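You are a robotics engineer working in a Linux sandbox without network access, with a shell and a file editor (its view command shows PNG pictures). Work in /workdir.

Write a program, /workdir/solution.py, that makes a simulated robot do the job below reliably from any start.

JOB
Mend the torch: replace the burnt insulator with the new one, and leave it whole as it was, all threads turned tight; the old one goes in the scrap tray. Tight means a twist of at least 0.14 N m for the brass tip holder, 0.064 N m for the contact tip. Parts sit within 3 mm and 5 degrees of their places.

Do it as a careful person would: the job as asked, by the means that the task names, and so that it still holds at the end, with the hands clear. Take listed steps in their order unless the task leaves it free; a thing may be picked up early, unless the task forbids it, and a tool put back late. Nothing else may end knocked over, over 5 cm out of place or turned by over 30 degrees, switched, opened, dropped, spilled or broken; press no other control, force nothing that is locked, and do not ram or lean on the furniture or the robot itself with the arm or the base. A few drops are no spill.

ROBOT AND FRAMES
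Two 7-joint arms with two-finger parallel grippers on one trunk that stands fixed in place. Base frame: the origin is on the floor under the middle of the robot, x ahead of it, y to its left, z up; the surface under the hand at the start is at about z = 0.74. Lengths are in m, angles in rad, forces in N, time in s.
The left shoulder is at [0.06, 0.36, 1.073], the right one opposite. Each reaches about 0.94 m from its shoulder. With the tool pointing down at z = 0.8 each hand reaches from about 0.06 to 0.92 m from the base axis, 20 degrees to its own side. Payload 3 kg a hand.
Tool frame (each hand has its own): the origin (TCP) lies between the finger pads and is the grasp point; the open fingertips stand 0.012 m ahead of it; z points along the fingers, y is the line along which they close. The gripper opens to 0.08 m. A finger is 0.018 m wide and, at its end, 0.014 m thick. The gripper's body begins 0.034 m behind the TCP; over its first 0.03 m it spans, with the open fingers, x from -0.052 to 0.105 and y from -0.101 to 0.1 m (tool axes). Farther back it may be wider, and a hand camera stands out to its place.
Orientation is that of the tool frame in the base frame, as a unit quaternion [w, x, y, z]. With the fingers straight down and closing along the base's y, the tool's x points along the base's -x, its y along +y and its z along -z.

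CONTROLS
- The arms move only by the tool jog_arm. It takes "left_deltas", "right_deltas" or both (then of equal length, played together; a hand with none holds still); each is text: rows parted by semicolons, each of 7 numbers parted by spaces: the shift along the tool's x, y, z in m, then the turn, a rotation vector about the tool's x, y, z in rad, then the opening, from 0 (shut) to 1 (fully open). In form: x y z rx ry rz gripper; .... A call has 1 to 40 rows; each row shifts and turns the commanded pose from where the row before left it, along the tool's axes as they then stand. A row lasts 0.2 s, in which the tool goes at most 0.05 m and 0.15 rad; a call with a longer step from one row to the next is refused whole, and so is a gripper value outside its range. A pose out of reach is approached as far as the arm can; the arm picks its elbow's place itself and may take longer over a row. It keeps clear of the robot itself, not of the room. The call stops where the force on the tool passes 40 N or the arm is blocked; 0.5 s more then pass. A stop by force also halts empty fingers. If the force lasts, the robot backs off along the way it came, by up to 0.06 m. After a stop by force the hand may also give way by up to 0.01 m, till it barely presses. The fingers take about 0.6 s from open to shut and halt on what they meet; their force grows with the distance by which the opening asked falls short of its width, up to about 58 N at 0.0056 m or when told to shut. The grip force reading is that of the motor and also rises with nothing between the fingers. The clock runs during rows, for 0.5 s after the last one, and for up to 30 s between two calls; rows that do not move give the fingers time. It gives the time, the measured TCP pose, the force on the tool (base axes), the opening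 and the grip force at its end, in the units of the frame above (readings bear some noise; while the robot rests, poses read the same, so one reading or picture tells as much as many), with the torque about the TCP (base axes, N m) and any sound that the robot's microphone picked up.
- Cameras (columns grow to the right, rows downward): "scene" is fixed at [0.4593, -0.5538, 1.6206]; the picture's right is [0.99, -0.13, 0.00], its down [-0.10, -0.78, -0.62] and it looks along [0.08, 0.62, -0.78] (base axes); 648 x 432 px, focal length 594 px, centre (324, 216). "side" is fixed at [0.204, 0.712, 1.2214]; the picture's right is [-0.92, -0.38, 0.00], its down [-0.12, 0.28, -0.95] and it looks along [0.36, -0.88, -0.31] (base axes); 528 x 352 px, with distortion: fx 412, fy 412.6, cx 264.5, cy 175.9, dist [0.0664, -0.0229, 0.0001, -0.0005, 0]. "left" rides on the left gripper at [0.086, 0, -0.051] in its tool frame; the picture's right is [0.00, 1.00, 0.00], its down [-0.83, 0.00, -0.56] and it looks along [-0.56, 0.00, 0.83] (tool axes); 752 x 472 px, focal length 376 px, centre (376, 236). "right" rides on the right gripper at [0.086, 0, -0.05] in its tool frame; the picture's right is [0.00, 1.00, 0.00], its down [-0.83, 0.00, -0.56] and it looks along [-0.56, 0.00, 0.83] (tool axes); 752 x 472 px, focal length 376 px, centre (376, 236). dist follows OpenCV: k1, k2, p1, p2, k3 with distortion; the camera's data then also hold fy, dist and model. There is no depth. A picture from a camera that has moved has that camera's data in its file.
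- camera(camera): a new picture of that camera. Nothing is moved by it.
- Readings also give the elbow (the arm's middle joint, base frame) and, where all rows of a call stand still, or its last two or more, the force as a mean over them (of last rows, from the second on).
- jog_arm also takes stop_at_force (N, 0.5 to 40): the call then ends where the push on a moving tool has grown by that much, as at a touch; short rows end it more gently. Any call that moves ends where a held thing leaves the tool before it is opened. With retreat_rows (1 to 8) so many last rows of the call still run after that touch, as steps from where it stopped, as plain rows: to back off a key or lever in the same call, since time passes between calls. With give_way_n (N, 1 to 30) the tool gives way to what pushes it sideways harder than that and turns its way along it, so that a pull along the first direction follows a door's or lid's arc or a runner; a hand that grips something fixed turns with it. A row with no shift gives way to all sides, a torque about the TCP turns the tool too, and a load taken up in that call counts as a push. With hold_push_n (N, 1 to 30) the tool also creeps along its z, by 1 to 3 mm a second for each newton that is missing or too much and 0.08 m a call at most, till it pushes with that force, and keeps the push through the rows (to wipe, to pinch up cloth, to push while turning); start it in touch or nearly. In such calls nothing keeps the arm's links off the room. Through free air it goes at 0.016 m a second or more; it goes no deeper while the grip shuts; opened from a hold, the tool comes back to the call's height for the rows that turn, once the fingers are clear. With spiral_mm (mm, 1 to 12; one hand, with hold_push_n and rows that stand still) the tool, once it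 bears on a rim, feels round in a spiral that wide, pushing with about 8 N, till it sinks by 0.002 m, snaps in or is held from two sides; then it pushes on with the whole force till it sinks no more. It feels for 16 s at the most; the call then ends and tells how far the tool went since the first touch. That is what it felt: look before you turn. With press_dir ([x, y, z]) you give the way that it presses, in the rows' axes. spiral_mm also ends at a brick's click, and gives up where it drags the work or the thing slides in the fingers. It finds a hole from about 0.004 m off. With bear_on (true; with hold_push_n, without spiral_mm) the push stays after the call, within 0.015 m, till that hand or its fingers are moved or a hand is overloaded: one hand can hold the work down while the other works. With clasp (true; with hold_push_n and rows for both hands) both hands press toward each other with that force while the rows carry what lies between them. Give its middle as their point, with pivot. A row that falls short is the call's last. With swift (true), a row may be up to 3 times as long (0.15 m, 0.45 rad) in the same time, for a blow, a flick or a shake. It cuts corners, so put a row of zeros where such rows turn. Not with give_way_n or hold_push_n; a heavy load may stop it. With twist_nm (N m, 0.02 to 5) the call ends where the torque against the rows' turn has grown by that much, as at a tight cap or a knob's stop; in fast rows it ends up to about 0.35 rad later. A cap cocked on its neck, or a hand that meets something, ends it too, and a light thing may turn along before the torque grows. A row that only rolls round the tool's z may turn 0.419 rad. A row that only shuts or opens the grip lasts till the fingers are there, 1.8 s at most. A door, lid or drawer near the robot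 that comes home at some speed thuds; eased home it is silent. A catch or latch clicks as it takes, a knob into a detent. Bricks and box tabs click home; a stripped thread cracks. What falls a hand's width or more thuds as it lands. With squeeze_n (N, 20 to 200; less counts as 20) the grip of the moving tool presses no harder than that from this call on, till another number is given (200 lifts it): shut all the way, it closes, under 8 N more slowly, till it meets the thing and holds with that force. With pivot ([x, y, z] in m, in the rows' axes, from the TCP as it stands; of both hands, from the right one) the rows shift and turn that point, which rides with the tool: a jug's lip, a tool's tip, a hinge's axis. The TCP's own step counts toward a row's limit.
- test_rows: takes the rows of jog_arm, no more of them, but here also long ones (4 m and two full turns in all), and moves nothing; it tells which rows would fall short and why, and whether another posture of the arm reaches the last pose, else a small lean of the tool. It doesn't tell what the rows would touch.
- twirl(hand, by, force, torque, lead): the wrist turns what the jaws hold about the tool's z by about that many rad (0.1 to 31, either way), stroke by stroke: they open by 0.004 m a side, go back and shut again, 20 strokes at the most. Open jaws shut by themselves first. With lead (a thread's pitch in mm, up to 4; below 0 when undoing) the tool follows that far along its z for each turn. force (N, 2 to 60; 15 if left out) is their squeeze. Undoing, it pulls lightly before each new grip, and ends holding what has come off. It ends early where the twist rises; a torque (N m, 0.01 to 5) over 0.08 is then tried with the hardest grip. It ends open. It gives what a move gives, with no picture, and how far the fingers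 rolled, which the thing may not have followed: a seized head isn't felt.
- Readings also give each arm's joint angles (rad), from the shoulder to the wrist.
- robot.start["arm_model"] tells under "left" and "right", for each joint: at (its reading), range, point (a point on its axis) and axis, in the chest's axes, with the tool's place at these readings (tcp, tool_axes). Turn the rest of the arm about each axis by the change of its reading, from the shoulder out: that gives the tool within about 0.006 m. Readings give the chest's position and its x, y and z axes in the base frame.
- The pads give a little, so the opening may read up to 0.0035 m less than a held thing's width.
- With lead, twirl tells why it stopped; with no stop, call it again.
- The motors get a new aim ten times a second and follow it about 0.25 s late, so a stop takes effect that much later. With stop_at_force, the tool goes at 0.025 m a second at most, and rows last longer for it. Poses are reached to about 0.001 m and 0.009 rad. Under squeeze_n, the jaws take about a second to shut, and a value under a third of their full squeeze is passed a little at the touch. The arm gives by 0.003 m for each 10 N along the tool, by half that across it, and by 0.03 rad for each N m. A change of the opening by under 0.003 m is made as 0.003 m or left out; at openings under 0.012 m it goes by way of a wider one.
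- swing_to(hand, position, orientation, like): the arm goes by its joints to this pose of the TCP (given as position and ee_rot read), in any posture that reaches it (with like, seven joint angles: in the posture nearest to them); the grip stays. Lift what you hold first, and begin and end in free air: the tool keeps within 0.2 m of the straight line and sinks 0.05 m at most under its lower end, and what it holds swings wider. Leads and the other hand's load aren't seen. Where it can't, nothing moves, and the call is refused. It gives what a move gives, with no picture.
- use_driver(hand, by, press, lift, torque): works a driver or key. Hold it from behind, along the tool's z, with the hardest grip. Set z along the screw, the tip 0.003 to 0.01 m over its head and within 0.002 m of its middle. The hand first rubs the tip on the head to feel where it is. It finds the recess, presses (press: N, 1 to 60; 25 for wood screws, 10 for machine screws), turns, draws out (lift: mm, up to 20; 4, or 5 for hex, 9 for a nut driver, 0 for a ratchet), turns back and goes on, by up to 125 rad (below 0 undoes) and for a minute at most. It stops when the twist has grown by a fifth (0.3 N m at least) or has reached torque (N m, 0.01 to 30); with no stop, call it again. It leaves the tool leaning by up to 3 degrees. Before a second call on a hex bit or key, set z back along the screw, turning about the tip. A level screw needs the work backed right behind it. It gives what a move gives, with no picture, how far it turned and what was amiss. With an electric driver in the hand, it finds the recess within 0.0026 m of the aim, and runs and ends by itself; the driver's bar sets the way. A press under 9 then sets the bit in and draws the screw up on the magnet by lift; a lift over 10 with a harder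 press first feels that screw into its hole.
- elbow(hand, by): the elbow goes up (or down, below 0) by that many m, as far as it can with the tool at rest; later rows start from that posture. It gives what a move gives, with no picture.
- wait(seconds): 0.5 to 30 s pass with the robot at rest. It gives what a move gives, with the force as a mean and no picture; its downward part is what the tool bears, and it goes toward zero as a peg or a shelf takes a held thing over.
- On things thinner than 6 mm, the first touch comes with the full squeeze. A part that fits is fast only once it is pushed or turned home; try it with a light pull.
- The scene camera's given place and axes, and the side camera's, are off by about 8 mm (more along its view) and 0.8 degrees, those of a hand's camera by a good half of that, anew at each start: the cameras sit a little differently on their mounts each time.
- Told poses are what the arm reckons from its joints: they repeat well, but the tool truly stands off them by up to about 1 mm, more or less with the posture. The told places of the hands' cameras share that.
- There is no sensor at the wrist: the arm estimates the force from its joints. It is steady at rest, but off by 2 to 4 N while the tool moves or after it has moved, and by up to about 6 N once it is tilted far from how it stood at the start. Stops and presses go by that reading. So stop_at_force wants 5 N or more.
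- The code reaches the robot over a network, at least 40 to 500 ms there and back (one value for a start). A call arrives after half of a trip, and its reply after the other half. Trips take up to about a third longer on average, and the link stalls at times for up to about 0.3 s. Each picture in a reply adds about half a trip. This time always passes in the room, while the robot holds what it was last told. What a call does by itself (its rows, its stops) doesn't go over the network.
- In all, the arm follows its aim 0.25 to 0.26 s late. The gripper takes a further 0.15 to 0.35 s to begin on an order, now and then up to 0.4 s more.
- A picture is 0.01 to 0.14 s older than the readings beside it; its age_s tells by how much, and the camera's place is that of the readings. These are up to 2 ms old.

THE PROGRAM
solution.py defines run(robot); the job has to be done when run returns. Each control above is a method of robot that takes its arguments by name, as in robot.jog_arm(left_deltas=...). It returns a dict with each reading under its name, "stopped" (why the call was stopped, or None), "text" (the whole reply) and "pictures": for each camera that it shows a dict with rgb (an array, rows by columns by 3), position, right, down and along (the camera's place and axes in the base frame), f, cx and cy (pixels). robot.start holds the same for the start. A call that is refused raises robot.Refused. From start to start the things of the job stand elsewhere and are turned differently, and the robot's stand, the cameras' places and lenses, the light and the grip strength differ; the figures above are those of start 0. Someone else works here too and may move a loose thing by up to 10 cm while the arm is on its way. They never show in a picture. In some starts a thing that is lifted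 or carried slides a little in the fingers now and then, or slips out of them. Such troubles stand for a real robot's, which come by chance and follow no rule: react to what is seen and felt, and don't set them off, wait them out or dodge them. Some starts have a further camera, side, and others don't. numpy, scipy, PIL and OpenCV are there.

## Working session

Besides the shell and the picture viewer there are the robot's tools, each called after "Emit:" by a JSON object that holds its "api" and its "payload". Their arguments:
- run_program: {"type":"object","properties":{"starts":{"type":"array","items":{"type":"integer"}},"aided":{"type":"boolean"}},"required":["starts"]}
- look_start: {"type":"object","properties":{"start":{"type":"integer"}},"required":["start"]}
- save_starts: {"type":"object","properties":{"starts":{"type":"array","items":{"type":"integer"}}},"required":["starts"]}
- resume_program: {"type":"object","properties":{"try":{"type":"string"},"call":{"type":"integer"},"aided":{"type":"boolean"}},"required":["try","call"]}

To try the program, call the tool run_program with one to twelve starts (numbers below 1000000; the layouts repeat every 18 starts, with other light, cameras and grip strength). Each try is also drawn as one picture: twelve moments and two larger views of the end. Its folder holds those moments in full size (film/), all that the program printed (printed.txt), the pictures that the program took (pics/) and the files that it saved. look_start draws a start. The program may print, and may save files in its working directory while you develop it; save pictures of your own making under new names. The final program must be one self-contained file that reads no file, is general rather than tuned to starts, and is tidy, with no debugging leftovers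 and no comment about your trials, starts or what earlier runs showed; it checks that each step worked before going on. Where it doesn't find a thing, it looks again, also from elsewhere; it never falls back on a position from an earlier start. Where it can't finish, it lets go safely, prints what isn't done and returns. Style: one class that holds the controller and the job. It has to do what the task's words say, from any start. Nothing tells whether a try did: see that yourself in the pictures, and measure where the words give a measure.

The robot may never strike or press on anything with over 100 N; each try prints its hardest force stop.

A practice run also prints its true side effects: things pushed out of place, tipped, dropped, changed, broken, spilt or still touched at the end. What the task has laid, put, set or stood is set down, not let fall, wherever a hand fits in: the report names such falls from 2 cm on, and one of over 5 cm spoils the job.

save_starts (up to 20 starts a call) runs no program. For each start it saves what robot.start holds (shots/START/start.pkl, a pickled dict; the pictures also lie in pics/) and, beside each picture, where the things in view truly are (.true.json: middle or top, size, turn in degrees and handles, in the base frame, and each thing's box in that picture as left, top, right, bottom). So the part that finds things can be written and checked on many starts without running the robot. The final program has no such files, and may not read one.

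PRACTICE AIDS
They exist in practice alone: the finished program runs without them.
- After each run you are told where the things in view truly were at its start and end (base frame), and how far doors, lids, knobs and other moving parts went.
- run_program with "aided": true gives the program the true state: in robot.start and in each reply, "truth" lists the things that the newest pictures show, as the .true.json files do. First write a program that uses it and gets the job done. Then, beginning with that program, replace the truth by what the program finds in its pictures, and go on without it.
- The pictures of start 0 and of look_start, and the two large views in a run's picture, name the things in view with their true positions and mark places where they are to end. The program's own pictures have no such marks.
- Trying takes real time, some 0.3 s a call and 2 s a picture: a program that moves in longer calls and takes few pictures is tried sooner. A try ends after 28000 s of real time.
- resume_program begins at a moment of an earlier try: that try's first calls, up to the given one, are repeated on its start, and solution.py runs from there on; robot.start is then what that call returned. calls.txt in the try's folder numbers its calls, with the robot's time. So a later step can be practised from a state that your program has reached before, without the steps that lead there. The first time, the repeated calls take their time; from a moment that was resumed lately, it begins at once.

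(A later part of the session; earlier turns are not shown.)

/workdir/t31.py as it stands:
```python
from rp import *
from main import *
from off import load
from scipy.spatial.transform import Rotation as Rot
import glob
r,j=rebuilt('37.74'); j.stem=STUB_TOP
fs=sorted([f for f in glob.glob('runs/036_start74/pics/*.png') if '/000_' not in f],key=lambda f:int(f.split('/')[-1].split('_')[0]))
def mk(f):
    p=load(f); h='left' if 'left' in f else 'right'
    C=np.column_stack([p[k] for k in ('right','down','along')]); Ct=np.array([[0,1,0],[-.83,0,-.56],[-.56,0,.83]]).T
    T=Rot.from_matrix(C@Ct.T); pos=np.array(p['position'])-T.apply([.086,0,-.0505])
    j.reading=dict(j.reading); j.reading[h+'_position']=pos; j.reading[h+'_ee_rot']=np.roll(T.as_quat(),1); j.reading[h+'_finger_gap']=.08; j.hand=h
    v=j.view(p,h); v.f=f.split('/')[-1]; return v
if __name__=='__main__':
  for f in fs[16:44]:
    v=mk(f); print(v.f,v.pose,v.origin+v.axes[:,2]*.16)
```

```bash
cd /workdir; sed -n 1,420p main.py
```

```text
"""Mends a welding torch: strips its head onto the rack, scraps the burnt insulator, rebuilds the head on the new one.

A pose is (x, y, z, yaw, lean): the fingers point down, lean about their closing line and turn about the vertical.
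"""
from collections import namedtuple
from functools import lru_cache
from itertools import product
from types import SimpleNamespace

import cv2
import numpy as np
from scipy.ndimage import gaussian_filter1d, map_coordinates
from scipy.optimize import least_squares
from scipy.spatial.transform import Rotation

# rims: (height over its foot, radius); bores: inner radius at foot and top; home: height of its foot on the torch;
# grip: height of the TCP over its foot; probe: (finger gap, height over its foot) at which the fingertips bear on it;
# peg: its place along the rack.
Part = namedtuple("Part", "name colour rims bores home grip probe peg")
NOZZLE = Part("gas nozzle", "copper", ((0, .0134), (.046, .0134), (.069, .0103)), (.0125, .0077),
              .867, .037, (.0135, .069), -.110)
HOLDER = Part("tip holder", "brass", ((0, .0095), (.0125, .0095), (.0125, .0084), (.025, .0084), (.025, .0062),
                                      (.043, .0062), (.051, .0033)), (.0065, 0), .883, .0215, (0., .051), 0.)
DIFFUSER = Part("diffuser", "white", ((0, .0104), (.018, .0104)), (.0078, .0078), .865, .016, (.017, .018), .055)
RING = Part("nozzle ring", "steel", ((0, .0138), (.011, .0138)), (.0108, .0108), .856, .0148, (.0235, .011), .110)
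NEW = Part("new insulator", "beige", ((0, .0135), (.011, .0135), (.011, .0103), (.020, .0103)), (.0079, .0078),
           .845, .0165, (.017, .020), None)
BURNT = NEW._replace(name="burnt insulator", colour="brown")
PARKED = (NOZZLE, HOLDER, DIFFUSER, RING)

TABLE, TRAY_FLOOR, PLATE_TOP, RACK_TOP, TRAY_RIM, STUB_TOP, TORCH_TOP = .740, .744, .748, .752, .770, .8915, .936
RACK_HALF, PLATE_HALF, PLATE_AHEAD, TRAY_HALF = (.135, .022), (.0816, .05), .0516, (.06, .045)
PEG_HEIGHT, RACK_HOLE, MOUTH_RADIUS, LEAFLET_HALF, LEAFLET_SLOPE = .007, -.055, .00785, .211, .54
PITCH, THREAD_LENGTH = .0015, .0045
TIP_GRIP, TIP_WIDTH = .039, .012
MISSING = -.0045  # Fingers that feel for a part and get this far below its place have not met it.
LYING = .8  # A part that is put down so far from upright does not stand.
HOLDER_TWIST, TIP_TWIST = .16, .085

UP = np.array([0, 0, 1.])
CIRCLE = np.array([[np.cos(angle), np.sin(angle), 0] for angle in np.arange(32) * np.pi / 16])
CELL = .002
MAP = np.insert(np.mgrid[.2:1.:CELL, -.8:.5:CELL], 2, TABLE, axis=0).transpose(1, 2, 0)

SHOULDER = {"left": np.array([.06, .36, 1.073]), "right": np.array([.06, -.36, 1.073])}
YAW_RANGE = {"left": (-3.3, 1.75), "right": (-1.75, 3.3)}
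YAWS, LEANS = np.arange(-4.2, 4.3, .1), np.arange(-6, 7) * .15
REST = {"left": (.42, .40, 1.15, 0, 0), "right": (.42, -.40, 1.15, 0, 0)}
OVERVIEWS = (((.45, 0, 1.15, 0, 0), (.68, .04, 1.1, -.6, .3), (.7, -.25, 1.1, 1.6, .2), (.62, -.2, 1.1, 2.6, 0),
              (.5, -.4, 1.15, 0, 0)),
             ((.55, -.25, 1.15, -1.2, .1), (.3, -.2, 1.15, 0, .2), (.55, .05, 1.15, 1.2, .1),
              (.65, -.55, 1.1, 1.2, .1)))
FINGERTIP, SLACK, FULL_SQUEEZE, LIGHT_SQUEEZE, TOUCH, FIRM_PUSH = .012, .0045, 200, 22, 6, 26

# Colours, as bounds on the logarithms of red/green, blue/green and green, less those of the table.
COLOURS = {
    "table": ((-.09, .09), (-.07, .07), (-.9, .6)),
    "blue": ((-3, .1), (.35, 3), (-3, 3)),
    "red": ((.5, 5), (-.15, .3), (-3, 3)),
    "green": ((-3, -.4), (-3, -.2), (-3, 3)),
    "paper": ((.14, .32), (-.02, .11), (.1, 3)),
    "copper": ((.45, 2), (-1.2, -.2), (-3, .3)),
    "brass": ((.2, 1), (-1.6, -.25), (-3, .3)),
    "white": ((.12, .28), (0, .13), (-.1, 3)),
    "steel": ((.1, .3), (0, .16), (-.3, 3)),
    "brown": ((.24, .55), (-.15, .05), (-3, -.5)),
    "beige": ((.14, .4), (-.7, -.12), (-.9, 3)),
}


class TorchRepair:
    def __init__(self, robot):
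        self.robot = robot
        self.troubles = (RuntimeError, ValueError, robot.Refused)
        self.reading = robot.start
        self.hand = "right"
        self.aim = {hand: self.measured(hand) for hand in SHOULDER}
        self.aim_is_exact = {hand: False for hand in SHOULDER}
        self.gap = {hand: .08 for hand in SHOULDER}
        self.mount = {hand: np.zeros(6) for hand in SHOULDER}
        self.axis = self.torch = self.rack = self.tray = self.bare = None
        self.stem, self.sag = TORCH_TOP, 0.
        self.first_views = {}
        self.tried = []
        self.scenery = {}
        self.places = {}
        self.held = None

    # ------------------------------------------------------------------ moving

    @staticmethod
    def rotation(poses):
        """The tool's axes at a pose, or at each of several."""
        angles = np.asarray(poses, float)[..., 3:5]
        return Rotation.from_euler("ZY", angles + [0, np.pi]).as_matrix()

    @staticmethod
    def bearing(hand, places):
        """The direction from the shoulder to a place."""
        offset = np.asarray(places, float)[..., :2] - SHOULDER[hand][:2]
        return np.arctan2(offset[..., 1], offset[..., 0])

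    def measured(self, hand=None):
        hand = hand or self.hand
        position = self.reading[hand + "_position"]
        axes = Rotation.from_quat(np.roll(self.reading[hand + "_ee_rot"], -1)).as_matrix()
        roll = self.reading[hand + "_joint angles"][6]
        rough = self.bearing(hand, position) + (roll if hand == "left" else -roll)
        yaw = rough + (np.arctan2(-axes[0, 1], axes[1, 1]) - rough + np.pi) % (2 * np.pi) - np.pi
        return np.array([*position, yaw, np.arctan2(axes[2, 0], -axes[2, 2])])

    def flange(self, hand, poses):
        """For each pose: the tool's z, the place of the last joint, and the way square to z from it to the shoulder."""
        along = self.rotation(poses)[:, :, 2]
        flange = poses[:, :3] - .207 * along
        inward = SHOULDER[hand] - flange
        return along, flange, self.unit(inward - (inward * along).sum(1, keepdims=True) * along)

    def reachable(self, hand, poses):
        _, flange, inward = self.flange(hand, poses)
        stretch = np.linalg.norm(flange + .088 * inward - SHOULDER[hand], axis=1)
        roll = poses[:, 3] - self.bearing(hand, poses)
        low, high = YAW_RANGE[hand]
        spare = .3 * np.abs(poses[:, 4])
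        return (stretch < .71) & (stretch > .27) & (roll >= low + spare) & (roll <= high - spare)

    def go(self, pose=None, z=None, yaw=None, step=.04, turn=.14, **options):
        """Moves the working hand in a straight line. Tells whether it got there without a stop."""
        start = self.aim[self.hand]
        goal = np.array(start if pose is None else pose, float)
        goal[2] = goal[2] if z is None else z
        goal[3] = goal[3] if yaw is None else yaw
        change = goal - start
        count = max(1, int(np.ceil(max(np.linalg.norm(change[:3]) / step, np.linalg.norm(change[3:]) / turn))))
        path = np.linspace(start, goal, count + 1)
        axes = self.rotation(path)
        shifts, goal[:3] = [], start[:3]
        for row_axes, point in zip(axes, path[1:, :3]):
            shifts.append(((point - goal[:3]) @ row_axes).round(4))  # The robot takes shifts in whole tenths of a mm.
            goal[:3] += row_axes @ shifts[-1]
        turns = Rotation.from_matrix(axes[:-1].transpose(0, 2, 1) @ axes[1:]).as_rotvec()
        for first in range(0, count, 40):
            self.jog(np.hstack([shifts, turns])[first:first + 40], **options)
            if self.reading["stopped"]:
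                gone = (self.measured() - start) @ change / max(change @ change, 1e-12)
                self.aim[self.hand] = start + np.clip(gone, 0, 1) * change
                self.aim_is_exact[self.hand] = False
                return False
        self.aim[self.hand] = goal
        return True

    def jog(self, steps, **options):
        rows = [[*step, self.gap[self.hand] / .08] for step in steps]
        text = ";".join(" ".join(f"{value:.7f}" for value in row) for row in rows)
        self.reading = self.robot.jog_arm(**{self.hand + "_deltas": text}, **options)
        if self.held and self.gap[self.hand] == 0:
            self.check_grip()

    def check_grip(self):
        """Notices where the held part is gone, or has slid so far that the fingers only have its thin end."""
        held, part = self.held, self.held.part
        if "left the tool" in str(self.reading["stopped"]):
            self.reading = dict(self.robot.wait(seconds=2), stopped=self.reading["stopped"])
        gap = self.reading[self.hand + "_finger_gap"]
        if gap < max(.004, min(held.width, 2 * part.rims[-1][1]) - .005):
            self.held = None
            raise RuntimeError(f"the {part.name} slipped out of the fingers")
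        heights, radii = self.profile(part)
        slide = FINGERTIP + heights[np.argmax(2 * radii < gap + .0035)] - held.foot[2]
        if held.axis[2] < -.95 and slide > .01:
            held.foot[2] += slide
            raise RuntimeError(f"the {part.name} slid in the fingers")

    def reset_aim(self, posture=None):
        """Gives the robot the present aim again, in free air, where a stop or a limit has left it with another."""
        pose = self.aim[self.hand]
        if posture or not self.aim_is_exact[self.hand] or np.abs(self.measured() - pose)[:3].max() > .0013:
            orientation = np.roll(Rotation.from_matrix(self.rotation(pose)).as_quat(), 1)
            try:
                self.reading = self.robot.swing_to(
                    hand=self.hand, position=pose[:3].tolist(), orientation=orientation.tolist(),
                    like=posture or list(self.reading[self.hand + "_joint angles"]))
                self.aim_is_exact[self.hand] = True
            except self.robot.Refused:
                self.aim[self.hand] = self.measured()

    def unwind(self, pose):
        """Goes to a high pose and brings the elbow back to its usual place, as the arm's errors vary with that."""
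        self.travel(pose)
        joints = self.hand + "_joint angles"
        self.reset_aim([*self.robot.start[joints][:6], self.reading[joints][6]])

    def slide_room(self):
        """How far the held part may have slid down in the fingers unnoticed."""
        return self.held.part.grip / 2 if self.held else 0.

    def travel(self, pose):
        """Goes to a pose, rising on the way as far as what stands on the table makes it."""
        pose = np.array(pose, float)
        start = self.aim[self.hand]
        path = np.linspace(start, pose, 30)
        height = min(start[2], pose[2])
        while height < 1.3 and np.abs(path[0] - path[-1]).max() > .003:
            path[:, 2] = height - .015 - self.slide_room()
            if self.clearance(self.hand, path).min() > .012:
                break
            height += .01
        for end in (*(np.r_[each[:2], max(height, each[2]), each[3:]] for each in (start, pose)), pose):
            if np.abs(end - self.aim[self.hand]).max() > 1e-4:
                if not self.go(end, step=.04 if min(end[2], self.aim[self.hand][2]) > 1 else .028):
                    raise RuntimeError(f"the {self.hand} hand met something on its way")
                self.reset_aim()

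    def carry(self, pose):
        """Takes the held part to a pose; it rises or sinks over bare table, where a fall does the least harm."""
        start = self.aim[self.hand]
        low, high = sorted((start, pose), key=lambda end: end[2])
        if high[2] - low[2] > .08:
            gates = np.array([(*spot, low[2], *high[3:]) for spot in self.bare_spots(.06, (high, .35), (low, .1))])
            usable = self.reachable(self.hand, gates) & (self.clearance(self.hand, gates) > .015)
            if usable.any():
                self.travel(gates[usable][0])
        self.travel(pose)

    def use(self, hand):
        """Makes this hand the working one, with the other out of its way."""
        if hand != self.hand:
            self.unwind(REST[self.hand])
            self.hand = hand

    def set_gap(self, gap):
        if abs(gap - self.gap[self.hand]) > 1e-4:
            self.gap[self.hand] = min(gap, .08)
            self.jog([np.zeros(6)])

    def shut(self, squeeze=FULL_SQUEEZE):
        self.gap[self.hand] = 0.
        self.jog([np.zeros(6)], squeeze_n=squeeze)

    def grips(self, width, slack=SLACK, most=0.):
        return width - slack < self.reading[self.hand + "_finger_gap"] < max(width, most) + .0015

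    def lower(self, z, step=.002, force=TOUCH):
        """Feels its way down to a height. Gives how far above it the hand came to rest."""
        for _ in range(5):
            before = self.measured()[2]
            if self.go(z=z, step=step, stop_at_force=force) or before - self.measured()[2] < .0007:
                break
        return self.measured()[2] - z

    def slip_on(self, z):
        """Lowers the held part over a peg or stem; where it lands on the rim, feels round for the way down."""
        if self.lower(z) > .003:
            self.jog(np.zeros((2, 6)), hold_push_n=8, spiral_mm=3)
            self.aim[self.hand], self.aim_is_exact[self.hand] = self.measured(), False
            self.lower(z)
        return self.measured()[2] - z

    # ------------------------------------------------------------------ what stands in the way

    @staticmethod
    def point_on(frame, ahead, aside=0.):
        """The place (x, y) that lies so far ahead and to the left in a frame (x, y, heading)."""
        cos, sin = np.cos(frame[2]), np.sin(frame[2])
        return np.array([frame[0] + cos * ahead - sin * aside, frame[1] + sin * ahead + cos * aside])

    def block(self, frame, ahead, aside, half, top, rounding=0.):
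        return (*self.point_on(frame, ahead, aside), frame[2], *half, rounding, top)

    def obstacles(self):
        """Upright blocks: x, y, heading, half length, half width, rounding, top."""
        blocks = [block for group in self.scenery.values() for block in group]
        if self.torch is not None:
            blocks += [self.block(self.torch, PLATE_AHEAD, 0, PLATE_HALF, PLATE_TOP),
                       self.block(self.torch, 0, 0, (0, 0), self.stem + .001, .015),
                       self.block(self.torch, .025, 0, (.025, .010), .820),
                       self.block(self.torch, .062, 0, (.013, .024), .805),
                       self.block(self.torch, .096, 0, (.018, .012), .797, .003),
                       self.block(self.rack, 0, 0, RACK_HALF, RACK_TOP)]
            blocks += [self.block(self.torch, ahead, aside, (0, 0), .7505, .005)
                       for ahead in (-.018, .121) for aside in (-.038, .038)]
            blocks += [self.block(self.rack, ahead, -.012, (0, 0), RACK_TOP + .003, .004) for ahead in (-.082, .082)]
            blocks += [self.block(self.rack, part.peg, 0, (0, 0), RACK_TOP + PEG_HEIGHT, part.bores[0] - .001)
                       for part in PARKED]
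        for part, place in self.places.items():
            for height, radius in part.rims:
                centre = place.foot + height * place.axis
                top = centre[2] + radius * np.hypot(*place.axis[:2]) + .003
                blocks.append((*centre[:2], 0, 0, 0, radius + .001, top))
        return blocks

    @staticmethod
    def shell(*spans, spacing=.008):
        """Points all over the faces of a box."""
        ticks = [np.linspace(low, high, int(np.ceil(abs(high - low) / spacing)) + 1) for low, high in spans]
        points = np.stack(np.meshgrid(*ticks), -1).reshape(-1, 3)
        return points[np.isclose(points[:, :, None], np.array(spans)).any(axis=(1, 2))]

    def finger_points(self, gap):
        finger = self.shell((-.009, .009), (0, .0145), (-.034, .012), spacing=.0046)
        finger[:, 1] = gap / 2 + finger[:, 1] * np.interp(finger[:, 2], [-.034, -.006], [1.85, 1])
        return [finger, finger * [1, -1, 1]]

    def hand_points(self, gap):
        """The outside of the gripper and its camera, in the tool's axes."""
        palm = self.shell((-.021, .021), (-.103, .103), (-.1, -.034), spacing=.011)
        palm[:, 0] *= np.interp(palm[:, 2], [-.065, -.034], [1.5, 1])
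        return np.vstack([*self.finger_points(gap), palm,
                          self.shell((-.053, -.029), (-.019, .019), (-.09, -.045), spacing=.015),
                          self.shell((.072, .114), (-.02, .02), (-.09, -.047), spacing=.014),
                          self.shell((.03, .08), (-.008, .008), (-.1, -.07), spacing=.016),
                          self.shell((-.05, .05), (-.05, .05), (-.24, -.1), spacing=.022)])

    @staticmethod
    def rim_points(part, foot, axis):
        """Rings of points all along a part."""
        first = np.cross(axis, [.01, 1, .02] if abs(axis[1]) < .9 else [1, 0, 0])
        first /= np.linalg.norm(first)
        ring = CIRCLE[::2] @ [first, np.cross(axis, first), axis]
        rims = np.vstack([np.linspace(low, high, int((high[0] - low[0]) / .008) + 2)
                          for low, high in zip(part.rims, part.rims[1:])])
        return np.vstack([foot + height * axis + radius * ring for height, radius in np.unique(rims, axis=0)])

    def room(self, points, blocks):
        """How far each point is from the nearest block. A gap over a top counts sixfold, as heights are well known."""
        room = 6 * (points[..., 2] - TABLE)
        flat = points.reshape(-1, 3)
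        low, high = flat.min(0), flat.max(0)
        for x, y, heading, half_length, half_width, rounding, top in blocks:
            span = np.hypot(half_length, half_width) + rounding + .1
            if low[2] > top + .02 or (low[:2] - span > (x, y)).any() or (high[:2] + span < (x, y)).any():
                continue
            near = points[..., 2] < top + .02
            dx, dy, dz = (points[near] - (x, y, top)).T
            ahead = np.abs(dx * np.cos(heading) + dy * np.sin(heading)) - half_length
            aside = np.abs(dy * np.cos(heading) - dx * np.sin(heading)) - half_width
            beside = np.hypot(ahead.clip(0), aside.clip(0)) + np.maximum(ahead, aside).clip(None, 0) - rounding
            room[near] = np.minimum(room[near], np.maximum(beside, 6 * dz))
        return room

    def wrist_points(self, hand, poses):
        """For each pose, points on the underside of the wrist, wherever the elbow may swivel it."""
        along, flange, inward = self.flange(hand, poses)
        points = [((radius + .056 * np.sin(tilt)) * np.cos(turn), (radius + .056 * np.sin(tilt)) * np.sin(turn),
                   .056 * np.cos(tilt)) for radius, first, last in ((.088, -.9, 1), (.12, 0, 1.7))
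                  for turn in np.arange(first, last, .17) for tilt in np.arange(-.8, 2, .4)]
        return flange[:, None] + np.array(points) @ np.stack([inward, np.cross(along, inward), along], axis=1)

    def clearance(self, hand, poses, gap=None):
        """For each pose, the room round hand and wrist: with the fingers at this gap, or as they are, load and all."""
        if gap is None and self.held:
            points = np.vstack([self.hand_points(self.held.width),
                                self.rim_points(self.held.part, self.held.foot, self.held.axis)])
        else:
            points = self.hand_points(self.gap[hand] if gap is None else gap)
        points = poses[:, None, :3] + points @ self.rotation(poses).transpose(0, 2, 1)
        return self.room(np.hstack([points, self.wrist_points(hand, poses)]), self.obstacles()).min(1)

    def choose(self, hand, poses, gaps, costs, enough, least=.0005):
        """The index and merit of the pose in reach that best weighs clearance, up to enough, against cost."""
        gaps = np.broadcast_to(gaps, len(poses))
        costs = costs + .0003 * np.abs(poses[:, 3] - self.bearing(hand, poses) - np.mean(YAW_RANGE[hand]))
        within = np.flatnonzero(self.reachable(hand, poses))
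        order = within[np.argsort(costs[within])]
        merits = np.full(len(poses), -np.inf)
        for chunk in np.split(order, np.arange(150, len(order), 150)):
            if not len(chunk) or merits.max() > enough - costs[chunk[0]]:
                break
            for gap in np.unique(gaps[chunk]):
                some = chunk[gaps[chunk] == gap]
                fingers = np.vstack(self.finger_points(gap)) @ self.rotation(poses[some]).transpose(0, 2, 1)
                some = some[self.room(poses[some, None, :3] + fingers, self.obstacles()).min(1) > .0005]
                if len(some):
                    room = self.clearance(hand, poses[some], gap)
                    merit = np.minimum(room, enough) + .03 * np.minimum(room, .04) - costs[some]
                    merits[some] = np.where(room > least, merit, -np.inf)
        return (int(merits.argmax()) if np.isfinite(merits.max()) else None), merits.max()

    def bare_spots(self, room, *pulls):
        """Places on the bare table, best first: with this much room round them and near the poses that pull."""
        spots = MAP[::8, ::8, :2].reshape(-1, 2)
        merits = np.minimum(self.bare[::8, ::8].ravel(), room)
        merits = merits - sum(weight * np.linalg.norm(spots - pose[:2], axis=1) for pose, weight in pulls)
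        return spots[np.argsort(-merits)[:80]]

    # ------------------------------------------------------------------ seeing

    def view(self, picture, hand):
        logs = np.log(cv2.GaussianBlur(picture["rgb"].astype(np.float32), (0, 0), .7) + 4)
        tint = np.dstack([logs[..., 0] - logs[..., 1], logs[..., 2] - logs[..., 1], logs[..., 1]])
        sample = tint[::4, ::4].reshape(-1, 3)
        greenish = sample[(np.abs(sample[:, 0] + .25) < .15) & (np.abs(sample[:, 1] + .13) < .12)]
        table = np.median(greenish, axis=0) if len(greenish) > 200 else np.array([-.2, -.1, 4.7])
        axes = Rotation.from_matrix(np.column_stack([picture[key] for key in ("right", "down", "along")])).as_matrix()
        view = SimpleNamespace(hand=hand, rgb=picture["rgb"].astype(np.float32), tint=tint - table.astype(np.float32),
                               origin=np.array(picture["position"]), axes=axes, focal=picture["f"],
                               centre=np.array([picture["cx"], picture["cy"]]) - .5, pose=self.measured(hand))
        own = self.finger_points(self.reading[hand + "_finger_gap"])
        if self.held and hand == self.hand:
            own.append(self.rim_points(self.held.part, self.held.foot, self.held.axis))
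        view.clear = self.apart_from(view, [view.pose[:3] + points @ self.rotation(view.pose).T for points in own], 25)
        view.inside = cv2.erode(view.clear, np.ones((7, 7)), borderValue=0)
        return view

    def apart_from(self, view, bodies, margin):
        """The mask of a view without these bodies, each given by points on it, and so many pixels round them."""
        mask = np.ones(view.rgb.shape[:2], np.uint8)
        for points in bodies:
            cv2.fillConvexPoly(mask, cv2.convexHull(self.project(view, points).clip(-2e4, 2e4).astype(np.int32)), 0)
        return cv2.erode(mask, np.ones((2 * margin + 1,) * 2))

    def look(self, pose=None):
        if pose is not None:
            self.travel(pose)
        return self.view(self.robot.camera(camera=self.hand)["pictures"][self.hand], self.hand)

    def look_round(self, place, z=.985, yaws=(-.9, .4, 1.6, 2.8), turn=0.):
        """Views of a place from all sides, with the hand right over it."""
        return [self.look((*place[:2], z, self.bearing(self.hand, place) + yaw - turn, 0)) for yaw in yaws]
```

```bash
cd /workdir; sed -n 420,860p main.py
```

```text
    def camera(self, view, mount=None):
        mount = self.mount[view.hand] if mount is None else mount
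        return view.origin + view.axes @ mount[:3], view.axes @ Rotation.from_rotvec(mount[3:]).as_matrix()

    def project(self, view, points, mount=None):
        origin, axes = self.camera(view, mount)
        local = (np.asarray(points) - origin) @ axes
        return local[..., :2] / local[..., 2:].clip(.005) * view.focal + view.centre

    def on_level(self, view, pixels, z):
        """Where the lines of sight through these pixels meet a height."""
        origin, axes = self.camera(view)
        rays = np.insert((np.asarray(pixels, float) - view.centre) / view.focal, 2, 1, axis=-1) @ axes.T
        return origin + rays * (z - origin[2]) / rays[..., 2:].clip(None, -1e-3)

    @staticmethod
    def in_view(view, pixels):
        return map_coordinates(view.inside, [pixels[..., 1], pixels[..., 0]], order=0) > 0

    @staticmethod
    def sample(image, pixels):
        return map_coordinates(image, [pixels[..., 1], pixels[..., 0]], order=1, mode="nearest")

    @staticmethod
    def mask(view, colour):
        low, high = np.array(COLOURS[colour]).T
        return ((view.tint > low) & (view.tint < high)).all(-1) * view.clear

    def share(self, views, colour, points):
        """For each row of points, the share that shows this colour, averaged over the views."""
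        shares = []
        for view in views:
            pixels = self.project(view, points)
            seen = self.sample(self.mask(view, colour).astype(np.float32), pixels) * self.in_view(view, pixels)
            shares.append(seen.mean(-1))
        return np.mean(shares, axis=0)

    def patches(self, view, colour, z, join=3):
        """The outlines of this colour's patches, laid on a height, largest first; and whether each is wholly seen."""
        mask = cv2.morphologyEx(self.mask(view, colour), cv2.MORPH_OPEN, np.ones((2, 2)))
        mask = cv2.morphologyEx(mask, cv2.MORPH_CLOSE, np.ones((join, join)))
        found = []
        for contour in cv2.findContours(mask, cv2.RETR_EXTERNAL, cv2.CHAIN_APPROX_SIMPLE)[0]:
            if cv2.contourArea(contour) > 25:
                outline = self.on_level(view, contour[:, 0], z)[:, :2].astype(np.float32)
                found.append(SimpleNamespace(outline=outline, area=cv2.contourArea(outline), pixels=contour[:, 0],
                                             whole=self.in_view(view, contour[:, 0]).all()))
        return sorted(found, key=lambda patch: -patch.area)

    def find_box(self, views, colour, z, half):
        """The frame (x, y, heading) of the patch most like a rectangle of this colour and size, or None."""
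        best, least = None, .025
        for view in views:
            for patch in self.patches(view, colour, z, join=7)[:3]:
                centre, size, angle = cv2.minAreaRect(patch.outline)
                misfit = np.abs(np.sort(size)[::-1] - 2 * np.array(half)).max()
                if patch.whole and misfit < least:
                    best, least = np.array([*centre, np.radians(angle + (90 if size[1] > size[0] else 0))]), misfit
        return best

    def from_above(self, view, image, height=0.):
        """An image of this view, laid on the map of the table."""
        return cv2.remap(image, self.project(view, MAP + height * UP).astype(np.float32), None, cv2.INTER_LINEAR)

    def overviews(self, poses):
        """Pictures of the table from these poses, each with a map of what has changed since the first from there."""
        self.use("right")
        views = []
        for pose in poses:
            self.unwind(pose)
            self.set_gap(.08)
            view = self.look()
            tints, first = (self.from_above(each, each.tint * np.float32([1, 1, .3]), .01)
                            for each in (view, self.first_views.setdefault(pose, view)))
            shifted = [np.roll(first, shift, (0, 1)) for shift in product((-1, 0, 1), repeat=2)]
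            view.changed = np.min([np.linalg.norm(tints - old, axis=-1) for old in shifted], axis=0) > .1
            views.append(view)
        if poses is OVERVIEWS[0]:
            bare = np.max([self.from_above(view, self.mask(view, "table")) for view in views], axis=0)
            self.bare = CELL * cv2.distanceTransform(cv2.medianBlur(bare, 3), cv2.DIST_L2, 5)
        return views

    # ------------------------------------------------------------------ the fixed things

    def find_torch(self, views):
        """The place of the torch's axis, where two views agree on a copper column, or None."""
        grid = np.mgrid[.3:.95:.003, -.5:.4:.003]
        places = grid.reshape(2, -1).T
        columns = np.stack([np.insert(places, 2, z, axis=1) for z in np.linspace(.875, .92, 6)], axis=1)
        shares = np.sort([self.share([view], "copper", columns) for view in views], axis=0)[-2:].sum(0)
        smooth = cv2.GaussianBlur(shares.reshape(grid.shape[1:]), (0, 0), 2)
        return places[np.argmax(smooth)] if shares.max() > 1.3 else None

    def find_heading(self, views, axis):
        """The way from the torch's axis to its clamp: the one in which its plate covers the table."""
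        headings = np.radians(np.arange(-180, 180, 1))
        shares = []
        for spread in (-.004, .004):
            points, normals = self.rectangle((0, 0, 0), PLATE_AHEAD, PLATE_HALF, PLATE_TOP)
            turned = (points + spread * normals) @ Rotation.from_euler("Z", -headings[:, None]).as_matrix()
            shares.append(self.share(views, "table", turned + [*axis, 0]))
        return headings[np.argmax(shares[1] - shares[0])]

    def rectangle(self, frame, ahead, half, z):
        """Points along the sides of a level rectangle, and their outward normals."""
        points, normals = [], []
        for axis in (0, 1):
            for sign in (-1, 1):
                for offset in np.arange(.005 - half[1 - axis], half[1 - axis] - .004, .005):
                    local = np.roll([sign * half[axis], offset], axis)
                    points.append([*self.point_on(frame, ahead + local[0], local[1]), z])
                    normals.append([*self.point_on((0, 0, frame[2]), *np.roll([sign, 0], axis)), 0])
        return np.array(points), np.array(normals)

    def outlines(self, rack, torch=None):
        """Edges to fit: points, outward normals, colour channel, and +1 where the inside is the brighter."""
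        points, normals = self.rectangle(rack, 0, RACK_HALF, RACK_TOP)
        ends = np.abs(normals[:, :2] @ self.point_on((0, 0, rack[2]), 1)) > .5
        edges = [(points[some], normals[some], 2, 1) for some in (~ends, ends)]
        if torch is not None:
            edges += [(*self.rectangle(torch[2:], PLATE_AHEAD, PLATE_HALF, PLATE_TOP), 2, 1),
                      (CIRCLE * MOUTH_RADIUS + [*torch[:2], TORCH_TOP], CIRCLE, 0, -1)]
        return edges

    def trace(self, view, points, normals, channel, sign, reach):
        """Looks for the edge within reach of each point. Gives which were found, where, and the normals there."""
        pixels = self.project(view, points)
        tangents = self.project(view, points + 1e-4 * np.cross([0, 0, 1], normals)) - pixels
        across = tangents[:, ::-1] * [1, -1] / np.linalg.norm(tangents, axis=1, keepdims=True).clip(1e-9)
        across *= np.sign(((self.project(view, points + 1e-4 * normals) - pixels) * across).sum(1, keepdims=True))
        seen = np.flatnonzero(self.in_view(view, pixels))
        if not len(seen):
            return seen, pixels[seen], across[seen]
        distance = np.median(np.linalg.norm(points[seen] - view.origin, axis=1))
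        limit = max(2.5, reach * view.focal / distance)
        steps = np.arange(-limit - 2, limit + 2.01, .25)
        profiles = self.sample(view.rgb[..., channel], pixels[seen, None] + steps[:, None] * across[seen, None])
        slopes = (-4 * sign * gaussian_filter1d(profiles, 3, axis=1, order=1))[:, 8:-8]
        peak = slopes.argmax(1)
        good = (slopes.max(1) > 5) & (peak > 0) & (peak < slopes.shape[1] - 1)
        seen, peak, slopes = seen[good], peak[good], slopes[good]
        before, at, after = (slopes[np.arange(len(peak)), peak + shift] for shift in (-1, 0, 1))
        offsets = steps[8 + peak] + .125 * (before - after) / np.minimum(before - 2 * at + after, -1e-9)
        return seen, pixels[seen] + offsets[:, None] * across[seen], across[seen]

    def adjust(self, views, reaches, state, free):
        """Fits the first `free` values of the state to the edges in these views, and counts the points that then fit.

        The state is the camera's mount (6), the rack (3) and, if given, the nozzle's mouth (2) and the plate (3).
        """
        state = np.array(state)

        def edges_at(values):
            values = np.r_[values, state[free:]]
            return self.outlines(values[6:9], values[9:] if len(values) > 9 else None)

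        def errors(values):
            edges = edges_at(values)
            return [((self.project(view, edges[kind][0][seen], values[:6]) - pixels) * across).sum(1)
                    for view, kind, seen, pixels, across in traces]

        for reach in reaches:
            traces = [(view, kind, *self.trace(view, *edge, reach))
                      for view in views for kind, edge in enumerate(edges_at(state[:free]))]
            state[:free] = least_squares(lambda values: np.r_[np.concatenate(errors(values)), values[:6] / .005],
                                         state[:free], loss="cauchy", f_scale=.5, x_scale=1e-3, max_nfev=15).x
            self.mount[self.hand] = state[:6].copy()
        fitting = np.zeros(4)
        for (_, kind, *_), error in zip(traces, errors(state[:free])):
            fitting[kind] += (np.abs(error) < 1).sum()
        return state, fitting

    def find_mouth(self, views, near):
        """The middle of the nozzle's mouth: a bright rim round a dark bore."""
        centres = np.mgrid[-.014:.0141:.0005, -.014:.0141:.0005].reshape(2, -1).T + near
        contrast = np.zeros(len(centres))
        for view in views:
            for radius, sign in ((MOUTH_RADIUS + .001, 1), (MOUTH_RADIUS - .001, -1)):
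                pixels = self.project(view, np.insert(centres, 2, TORCH_TOP, axis=1)[:, None] + radius * CIRCLE)
                contrast += sign * self.sample(np.log(view.rgb[..., 0] + 10), pixels).mean(1)
        return centres[np.argmax(contrast)]

    def survey(self):
        """Finds the torch and the rack, roughly and then exactly; feels by how much the arm's heights are off there."""
        self.hand = "left"
        views = []
        for poses in OVERVIEWS:
            views += self.overviews(poses)
            axis, rack = self.find_torch(views), self.find_box(views, "blue", RACK_TOP, RACK_HALF)
            if axis is not None and rack is not None:
                break
        else:
            raise RuntimeError("the torch and its rack were not found")
        self.torch, self.rack = np.r_[axis, self.find_heading(views, axis)], rack
        self.note_scenery(views)
        for turn in (0, .4):
            over_torch = self.look_round(axis, turn=turn)
            over_rack = self.look_round(rack, .95, (3.1, 1.6, 0), turn)
            close = over_torch + over_rack
            rack = self.find_box(views + close, "blue", RACK_TOP, RACK_HALF)
            state, _ = self.adjust(close + views, (.012, .008, .005, .003, .002), np.r_[np.zeros(6), rack], 9)
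            mouth = self.find_mouth(over_torch, axis)
            state = np.r_[state, mouth, mouth, self.find_heading(close, mouth)]
            state, fitting = self.adjust(close, (.002, .001, .001), state, len(state))
            if (fitting > (140, 12, 100, 60)).all():
                break
        else:
            raise RuntimeError("the torch and its rack could not be measured")
        self.rack, self.axis, self.torch = state[6:9], state[9:11], state[11:]
        ends = np.array([[*self.point_on(self.rack, sign * RACK_HOLE), RACK_TOP] for sign in (1, -1)])
        brightness = sum(self.sample(view.tint[..., 2], self.project(view, ends)) for view in over_rack[::2])
        self.rack[2] += np.pi * (brightness[0] > brightness[1])
        self.note_scenery(views)
        self.places[NEW] = SimpleNamespace(foot=next(self.likely_spots(views, NEW)), axis=UP)
        self.sag = np.clip(self.feel(NOZZLE), -.002, .003)

    def work_with(self, hand):
        """Changes hands; the left camera's mount is first fitted to the torch and the rack, known by now."""
        self.use(hand)
        if not self.mount[hand].any():
            place = (min(self.torch[0], .62), self.torch[1] + .08)
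            views = [self.look((*place, 1.03, yaw, 0)) for yaw in (-.2, -1.4, -2.6)]
            self.adjust(views, (.009, .006, .004, .002, .0015), np.r_[np.zeros(6), self.rack, self.axis, self.torch], 6)

    def note_scenery(self, views):
        """Notes the tray, the green label plate and the leaflet, as far as these views show them."""
        tray = self.find_box(views, "red", TRAY_RIM - .004, TRAY_HALF)
        if tray is not None:
            self.tray = tray
            self.scenery["tray"] = [self.block(tray, 0, 0, TRAY_HALF, TRAY_FLOOR)] + [
                wall for sign in (-1, 1) for wall in (
                    self.block(tray, sign * TRAY_HALF[0], 0, (.005, TRAY_HALF[1]), TRAY_RIM + .003),
                    self.block(tray, 0, sign * TRAY_HALF[1], (TRAY_HALF[0], .005), TRAY_RIM + .003))]
        labels = [patch for view in views for patch in self.patches(view, "green", TABLE + .004, join=7)[:1]
                  if patch.whole and patch.area > .001]
        if labels:
            labels.sort(key=lambda patch: patch.area)
            centre, size, angle = cv2.minAreaRect(labels[len(labels) // 2].outline)
            self.scenery["label"] = [(*centre, np.radians(angle), size[0] / 2, size[1] / 2, .003, TABLE + .007),
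                                     (*centre, 0, 0, 0, .016, TABLE + .014)]
        self.note_leaflet(views)

    def note_leaflet(self, views):
        """The leaflet leans back from the straight edge of its paper that is nearest to the torch."""
        feet = []
        for patch in [patch for view in views for patch in self.patches(view, "paper", TABLE)[:1] if patch.area > .03]:
            corners = cv2.approxPolyDP(cv2.convexHull(patch.outline), .006, True)[:, 0].astype(float)
            for first, second in zip(corners, np.roll(corners, -1, axis=0)):
                middle, across = (first + second) / 2, (second - first)[::-1] * [-1, 1]
                back = across * np.sign(across @ (corners.mean(0) - middle))
                if .15 < np.linalg.norm(back) < 2.2 * LEAFLET_HALF and back @ (middle - self.torch[:2]) > 0:
                    merit = np.linalg.norm(back) / 2 - np.linalg.norm(middle - self.torch[:2])
                    feet.append((merit, (*middle, np.arctan2(back[1], back[0]))))
        if feet:
            frame = max(feet)[1]
            offsets = np.arange(-.35, .35, .004)
            margin = np.array([[(*self.point_on(frame, depth, offset), TABLE + depth / LEAFLET_SLOPE)
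                                for depth in (.002, .004, .006)] for offset in offsets])
            paper = offsets[self.share(views, "paper", margin) > .15]
            low, high = (paper.min(), paper.max()) if len(paper) else (0, 0)
            half = max(LEAFLET_HALF, 2 * LEAFLET_HALF - (high - low) / 2) + .005
            depths = (-.004, .012, .03, .05, .08, .145)
            self.scenery["leaflet"] = [self.block(frame, .15, (low + high) / 2, (.15 - front, half),
                                                  TABLE + .005 + back / LEAFLET_SLOPE)
                                       for front, back in zip(depths, depths[1:])]

    # ------------------------------------------------------------------ matching a part's shape

    @staticmethod
    @lru_cache
    def sketch(part):
        """Points on a part's edges about its middle (x toward the eye, z along its axis) and the edges' directions;
        then, for every 5 degrees between its axis and the line of sight, how much edge each point shows."""
        heights, radii = np.array(part.rims).T
        points, ways = [], []
        for height, radius in (*part.rims, *zip((0, heights[-1]), part.bores)):
            for angle in np.linspace(0, 2 * np.pi, int(2 * np.pi * radius / .003), endpoint=False):
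                points.append([radius * np.cos(angle), radius * np.sin(angle), height])
                ways.append([-.003 * np.sin(angle), .003 * np.cos(angle), 0])
        for height, side in product(np.arange(.0012, heights[-1], .002), (-1, 1)):
            below, above = np.interp([height - 1e-5, height + 1e-5], heights, radii)
            points.append([0, side * below, height])
            ways.append([0, side * (above - below) * 100, .002])
        points, ways = np.array(points), np.array(ways)
        slants = np.radians(np.arange(0, 181, 5))
        sights = np.column_stack([np.sin(slants), 0 * slants, np.cos(slants)])
        rays = points[:, None] + sights[:, None, None] * np.geomspace(.001, .06, 20)[:, None]
        inside = np.hypot(rays[..., 0], rays[..., 1]) < np.interp(rays[..., 2], heights, radii, left=0, right=0) - .0002
        weights = ~inside.any(-1) * np.linalg.norm(np.cross(ways, sights[:, None]), axis=-1)
        return points - heights[-1] / 2 * UP, ways, weights / weights.sum(1, keepdims=True)

    @staticmethod
    def edge_map(view):
        """For each pixel the direction of the edge there, as cosine and sine of twice its angle; zero where none is."""
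        logs = cv2.GaussianBlur(np.log(view.rgb + 10), (0, 0), .8)
        dx, dy = (cv2.Sobel(logs, cv2.CV_32F, *order, scale=1 / 8) for order in ((1, 0), (0, 1)))
        strength = cv2.dilate((dx * dx + dy * dy).mean(-1), np.ones((3, 3))) + .02 ** 2
        return np.dstack([(dy * dy - dx * dx).mean(-1), -2 * (dx * dy).mean(-1)]) * (view.clear / strength)[..., None]

    def drawing(self, view, part, middles, axes):
        """The pixels and weighted directions of the part's edges, for each way it may lie."""
        points, ways, weights = self.sketch(part)
        sights = self.unit(self.camera(view)[0] - middles)
        aside = self.unit(np.cross(axes, sights + 1e-6))
        frames = np.stack([np.cross(aside, axes), aside, axes], axis=1)
        places = middles[:, None] + points @ frames
        pixels = self.project(view, places)
        dx, dy = np.moveaxis(self.unit(self.project(view, places + ways @ frames / 10) - pixels), -1, 0)
        slants = np.degrees(np.arccos((sights * axes).sum(1).clip(-1, 1)))
        return pixels, np.dstack([dx * dx - dy * dy, 2 * dx * dy]) * weights[np.rint(slants / 5).astype(int), :, None]

    @staticmethod
    def unit(vectors):
        return vectors / np.linalg.norm(vectors, axis=-1, keepdims=True).clip(1e-12)

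    def likeness(self, views, blur, part, middles, axes):
        """For each way the part may lie, the share of its edges that the views show."""
        total = 0
        for view in views:
            pixels, strokes = self.drawing(view, part, middles, axes)
            found = cv2.remap(view.edges[blur], pixels.astype(np.float32), None, cv2.INTER_LINEAR)
            total = total + (found * strokes).sum((1, 2))
        return total / len(views)

    def guesses(self, views, part, near):
        """The eight most promising ways (middle, axis) for the part to lie near a place."""
        ups, turns = np.linspace(-1, 1, 400), np.arange(400) * np.pi * (3 - np.sqrt(5))
        axes = np.column_stack([np.sqrt(1 - ups ** 2) * np.cos(turns), np.sqrt(1 - ups ** 2) * np.sin(turns), ups])
        grid = np.mgrid[-18:19, -18:19, -12:13].reshape(3, -1).T * .0015 + near
        scores = np.zeros((len(axes), len(grid)), np.float32)
        for view in views:
            pixels, strokes = self.drawing(view, part, np.tile(near, (len(axes), 1)), axes)
            offsets = np.rint((pixels - self.project(view, near)) / 2).astype(int)
            reach = np.abs(offsets).max()
            centres = np.rint(self.project(view, grid) / 2).astype(int)
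            corner = centres.min(0)
            window = cv2.warpAffine(view.edges[0][::2, ::2], np.c_[np.eye(2), reach - corner],
                                    (centres.max(0) - corner + 2 * reach + 1).tolist())
            columns, rows = (centres - corner).T
            for score, offset, stroke in zip(scores, offsets + reach, strokes):
                stamp = np.zeros((2 * reach + 1, 2 * reach + 1, 2), np.float32)
                np.add.at(stamp, (offset[:, 1], offset[:, 0]), stroke)
                score += cv2.matchTemplate(window, stamp, cv2.TM_CCORR)[rows, columns]
        heights, radii = np.array(part.rims).T
        lowest = ((heights - heights[-1] / 2) * axes[:, 2:] - radii * np.hypot(axes[:, :1], axes[:, 1:2])).min(1)
        scores[lowest[:, None] + grid[:, 2] < TABLE - .005] = -1
        for other, place in self.places.items():
            scores[:, np.linalg.norm(grid - self.middle(other, place), axis=1) < .012] = -1
        guesses = []
        for index in np.argsort(-scores.max(1)):
            middle, axis = grid[scores[index].argmax()], axes[index]
            if all(axis @ old_axis < .94 or np.linalg.norm(middle - old) > .004 for old, old_axis in guesses):
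                guesses.append((middle, axis))
                if len(guesses) == 8:
                    break
        return guesses

    def refine(self, views, part, middle, axis, shift=.0015, turn=.08):
        """Homes in on the best likeness near a guess. Gives that likeness, the middle and the axis."""
        noise = np.random.default_rng(0).normal(size=(15, 2, 100, 3)) * .83 ** np.arange(15)[:, None, None, None]
        for count, (shifts, turns) in enumerate(noise):
            middles, axes = middle + shifts * shift, self.unit(axis + turns * turn)
            likeness = self.likeness(views, count // 5, part, middles, axes)
            best = np.argsort(-likeness)[:8]
            middle, axis = middles[best].mean(0), self.unit(axes[best].mean(0))
        return likeness[best].mean(), middle, axis

    def showing(self, views, part, foot, axis):
        """How much of the part would show in its own colour in these views, if it lay so."""
        points = self.rim_points(part, foot, axis)
        return self.share(views, part.colour, .8 * points + .2 * points.mean(0))

    def match(self, views, part, near):
        """The place (foot, axis) near here that looks most like the part, and whether it stands upright; or None."""
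        for view in views:
            edges = self.edge_map(view)
            view.edges = [cv2.GaussianBlur(edges, (0, 0), 1.5), cv2.GaussianBlur(edges, (0, 0), .7), edges]
        fits = [self.refine(views, part, *guess) for guess in self.guesses(views, part, near)]
        likeness, middle, axis = max(fits, key=lambda fit: fit[0])
        half = part.rims[-1][0] / 2
        if part.bores[0] == part.bores[1] and axis[2] < 0:
            axis = -axis
        upright = axis[2] > np.cos(.12)
        if upright:
            _, middle, axis = self.refine(views, part, middle, UP, .001, 0)
        foot = middle - half * axis
        if likeness < .35 or self.showing(views, part, foot, axis) < .15:
            return None
        floors = [TABLE] + [block[6] for block in self.obstacles()
                            if self.room(np.array([[*middle[:2], block[6] - .0005]]), [block])[0] < .002]
        step = min(np.array(floors) - self.rim_points(part, foot, axis)[:, 2].min(), key=abs)
        rests = abs(step) < .005
        return SimpleNamespace(foot=foot + rests * step * UP, axis=axis, upright=upright and rests)

    # ------------------------------------------------------------------ loose parts

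    @staticmethod
    def width(part):
        return 2 * part.rims[0][1]

    @staticmethod
    def profile(part):
        """Heights all along a part, and its radius at each."""
        heights = np.arange(.0005, part.rims[-1][0], .001)
        return heights, np.interp(heights, *np.array(part.rims).T)

    @staticmethod
    def middle(part, place):
        return place.foot + part.rims[-1][0] / 2 * place.axis

    def hidden(self, eye, points, blocks):
        """The share of these points that the blocks hide from the eye."""
        lines = points[:, None] + np.linspace(0, 1, 120)[1:, None] * (eye - points)[:, None]
        return (self.room(lines, blocks) < 0).any(1).mean()

    def likely_spots(self, views, part):
        """The three places at which these views most agree on a patch of the part's colour, above all a new one."""
        known = [self.rim_points(other, place.foot, place.axis) for other, place in self.places.items()]
        known.append(np.vstack([[*self.axis, z] + .015 * CIRCLE for z in (.83, TORCH_TOP)]))
        maps = []
        for view in views:
            unknown = view.clear * self.apart_from(view, known, 2).astype(np.float32)
            coloured = self.from_above(view, unknown * self.mask(view, part.colour), .01)
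            weights = coloured * .04 + view.changed * (coloured + .12 * self.from_above(view, unknown, .01))
            maps.append(cv2.GaussianBlur(weights, (0, 0), .008 / CELL) - cv2.GaussianBlur(weights, (0, 0), .03 / CELL))
        table = cv2.fillConvexPoly(np.zeros_like(self.bare), cv2.convexHull(cv2.findNonZero(self.bare // .02)), 1)
        table *= self.room(MAP + .001 * UP, self.scenery.get("leaflet", [])) > -.01
        evidence = np.sqrt(np.clip(maps, 0, None)).mean(0) * table
        for _ in range(3):
            spot = MAP[np.unravel_index(evidence.argmax(), evidence.shape)]
            evidence[np.linalg.norm(MAP - spot, axis=-1) < .03] = 0
            yield spot

    def leads(self, part):
        """Places where the part may lie: where it was last seen, then what looks like it from above."""
        if part in self.places:
            yield self.middle(part, self.places.pop(part))
        for poses in OVERVIEWS:
            views = self.overviews(poses)
            self.note_scenery(views)
```

```bash
cd /workdir; ps aux | grep -E "t3[0-9]" | head; cat t32.py; cat t33.py
```

```text
from rp import *
from main import *
import sys,pickle,os
from multiprocessing import Pool
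def fit(j,views,part,near):
    for view in views:
        edges=j.edge_map(view); view.edges=[cv2.GaussianBlur(edges,(0,0),1.5),cv2.GaussianBlur(edges,(0,0),.7),edges]
    fits=[j.refine(views,part,*g) for g in j.guesses(views,part,near)]
    L,m,a=max(fits,key=lambda f:f[0]); half=part.rims[-1][0]/2
    return dict(L=L,each=[float(j.likeness([v],2,part,m[None],a[None])[0]) for v in views],share=j.showing(views,part,m-half*a,a),m=m,a=a,part=part.name)
def near_of(views):
    A=np.zeros((3,3));b=np.zeros(3)
    for v in views:
        d=v.axes[:,2];P=np.eye(3)-np.outer(d,d);A+=P;b+=P@v.origin
    return np.linalg.solve(A,b)
ALL={p.name:p for p in (NOZZLE,HOLDER,DIFFUSER,RING,NEW,BURNT)}
def one(n):
    cv2.setNumThreads(1)
    try: r,j=rebuilt(n)
    except Exception as e: return []
    j.stem=STUB_TOP; out=[]
    ks=[k for k in r.pics() if r.L[k-1]['where'][-2:]==['look','call'] and r.L[k-1]['where'][-3]=='locate' or 'locate' in r.L[k-1]['where'] and not {'overviews','work_with'}&set(r.L[k-1]['where'])]
    notes=open(r.dir+'/notes.txt').read()
    import re
    for a,b in zip(ks[::2],ks[1::2]):
        m=re.search(r'\[%d\] match (.*?) near'%b,notes)
        if not m: continue
        part=ALL[m.group(1)]; vs=[r.view(a),r.view(b)]; near=near_of(vs)
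        tr=[t for v in vs for t in v.truth.values() if 'centre' in t and lg.N[part.name][0] in t['name']]
        f=fit(j,vs,part,near); f['run']=n; f['k']=b
        f['err']=np.linalg.norm(np.array(tr[0]['centre'])-f['m']) if tr else 9
        out.append(f)
    return out
if __name__=='__main__':
    ns=['%d.%s'%(int(d[5:8]),d.split('start')[1]) for R in (20,21,26,32,33,35) for d in sorted(glob.glob('runs/%03d_*'%R))]
    with Pool(2) as p: res=sum(p.map(one,ns,chunksize=1),[])
    pickle.dump(res,open('t32.pkl','wb'))
from t31 import *
from t32 import fit,near_of
F={int(f.split('/')[-1].split('_')[0]):f for f in fs}
ks=sorted(F); vs={k:mk(F[k]) for k in ks if k>270}
close=[k for k in vs if vs[k].pose[2]<.99]
i=0
while i<len(close)-1:
    a,b=close[i:i+2]
    if b-a>5: i+=1; continue
    i+=2; n=near_of([vs[a],vs[b]]); f=fit(j,[vs[a],vs[b]],RING,n)
    print(a,b,n,'L %.2f'%f['L'],np.round(f['each'],2),'share %.2f'%f['share'],f['m'],f['a'])
    if i>30: break
```

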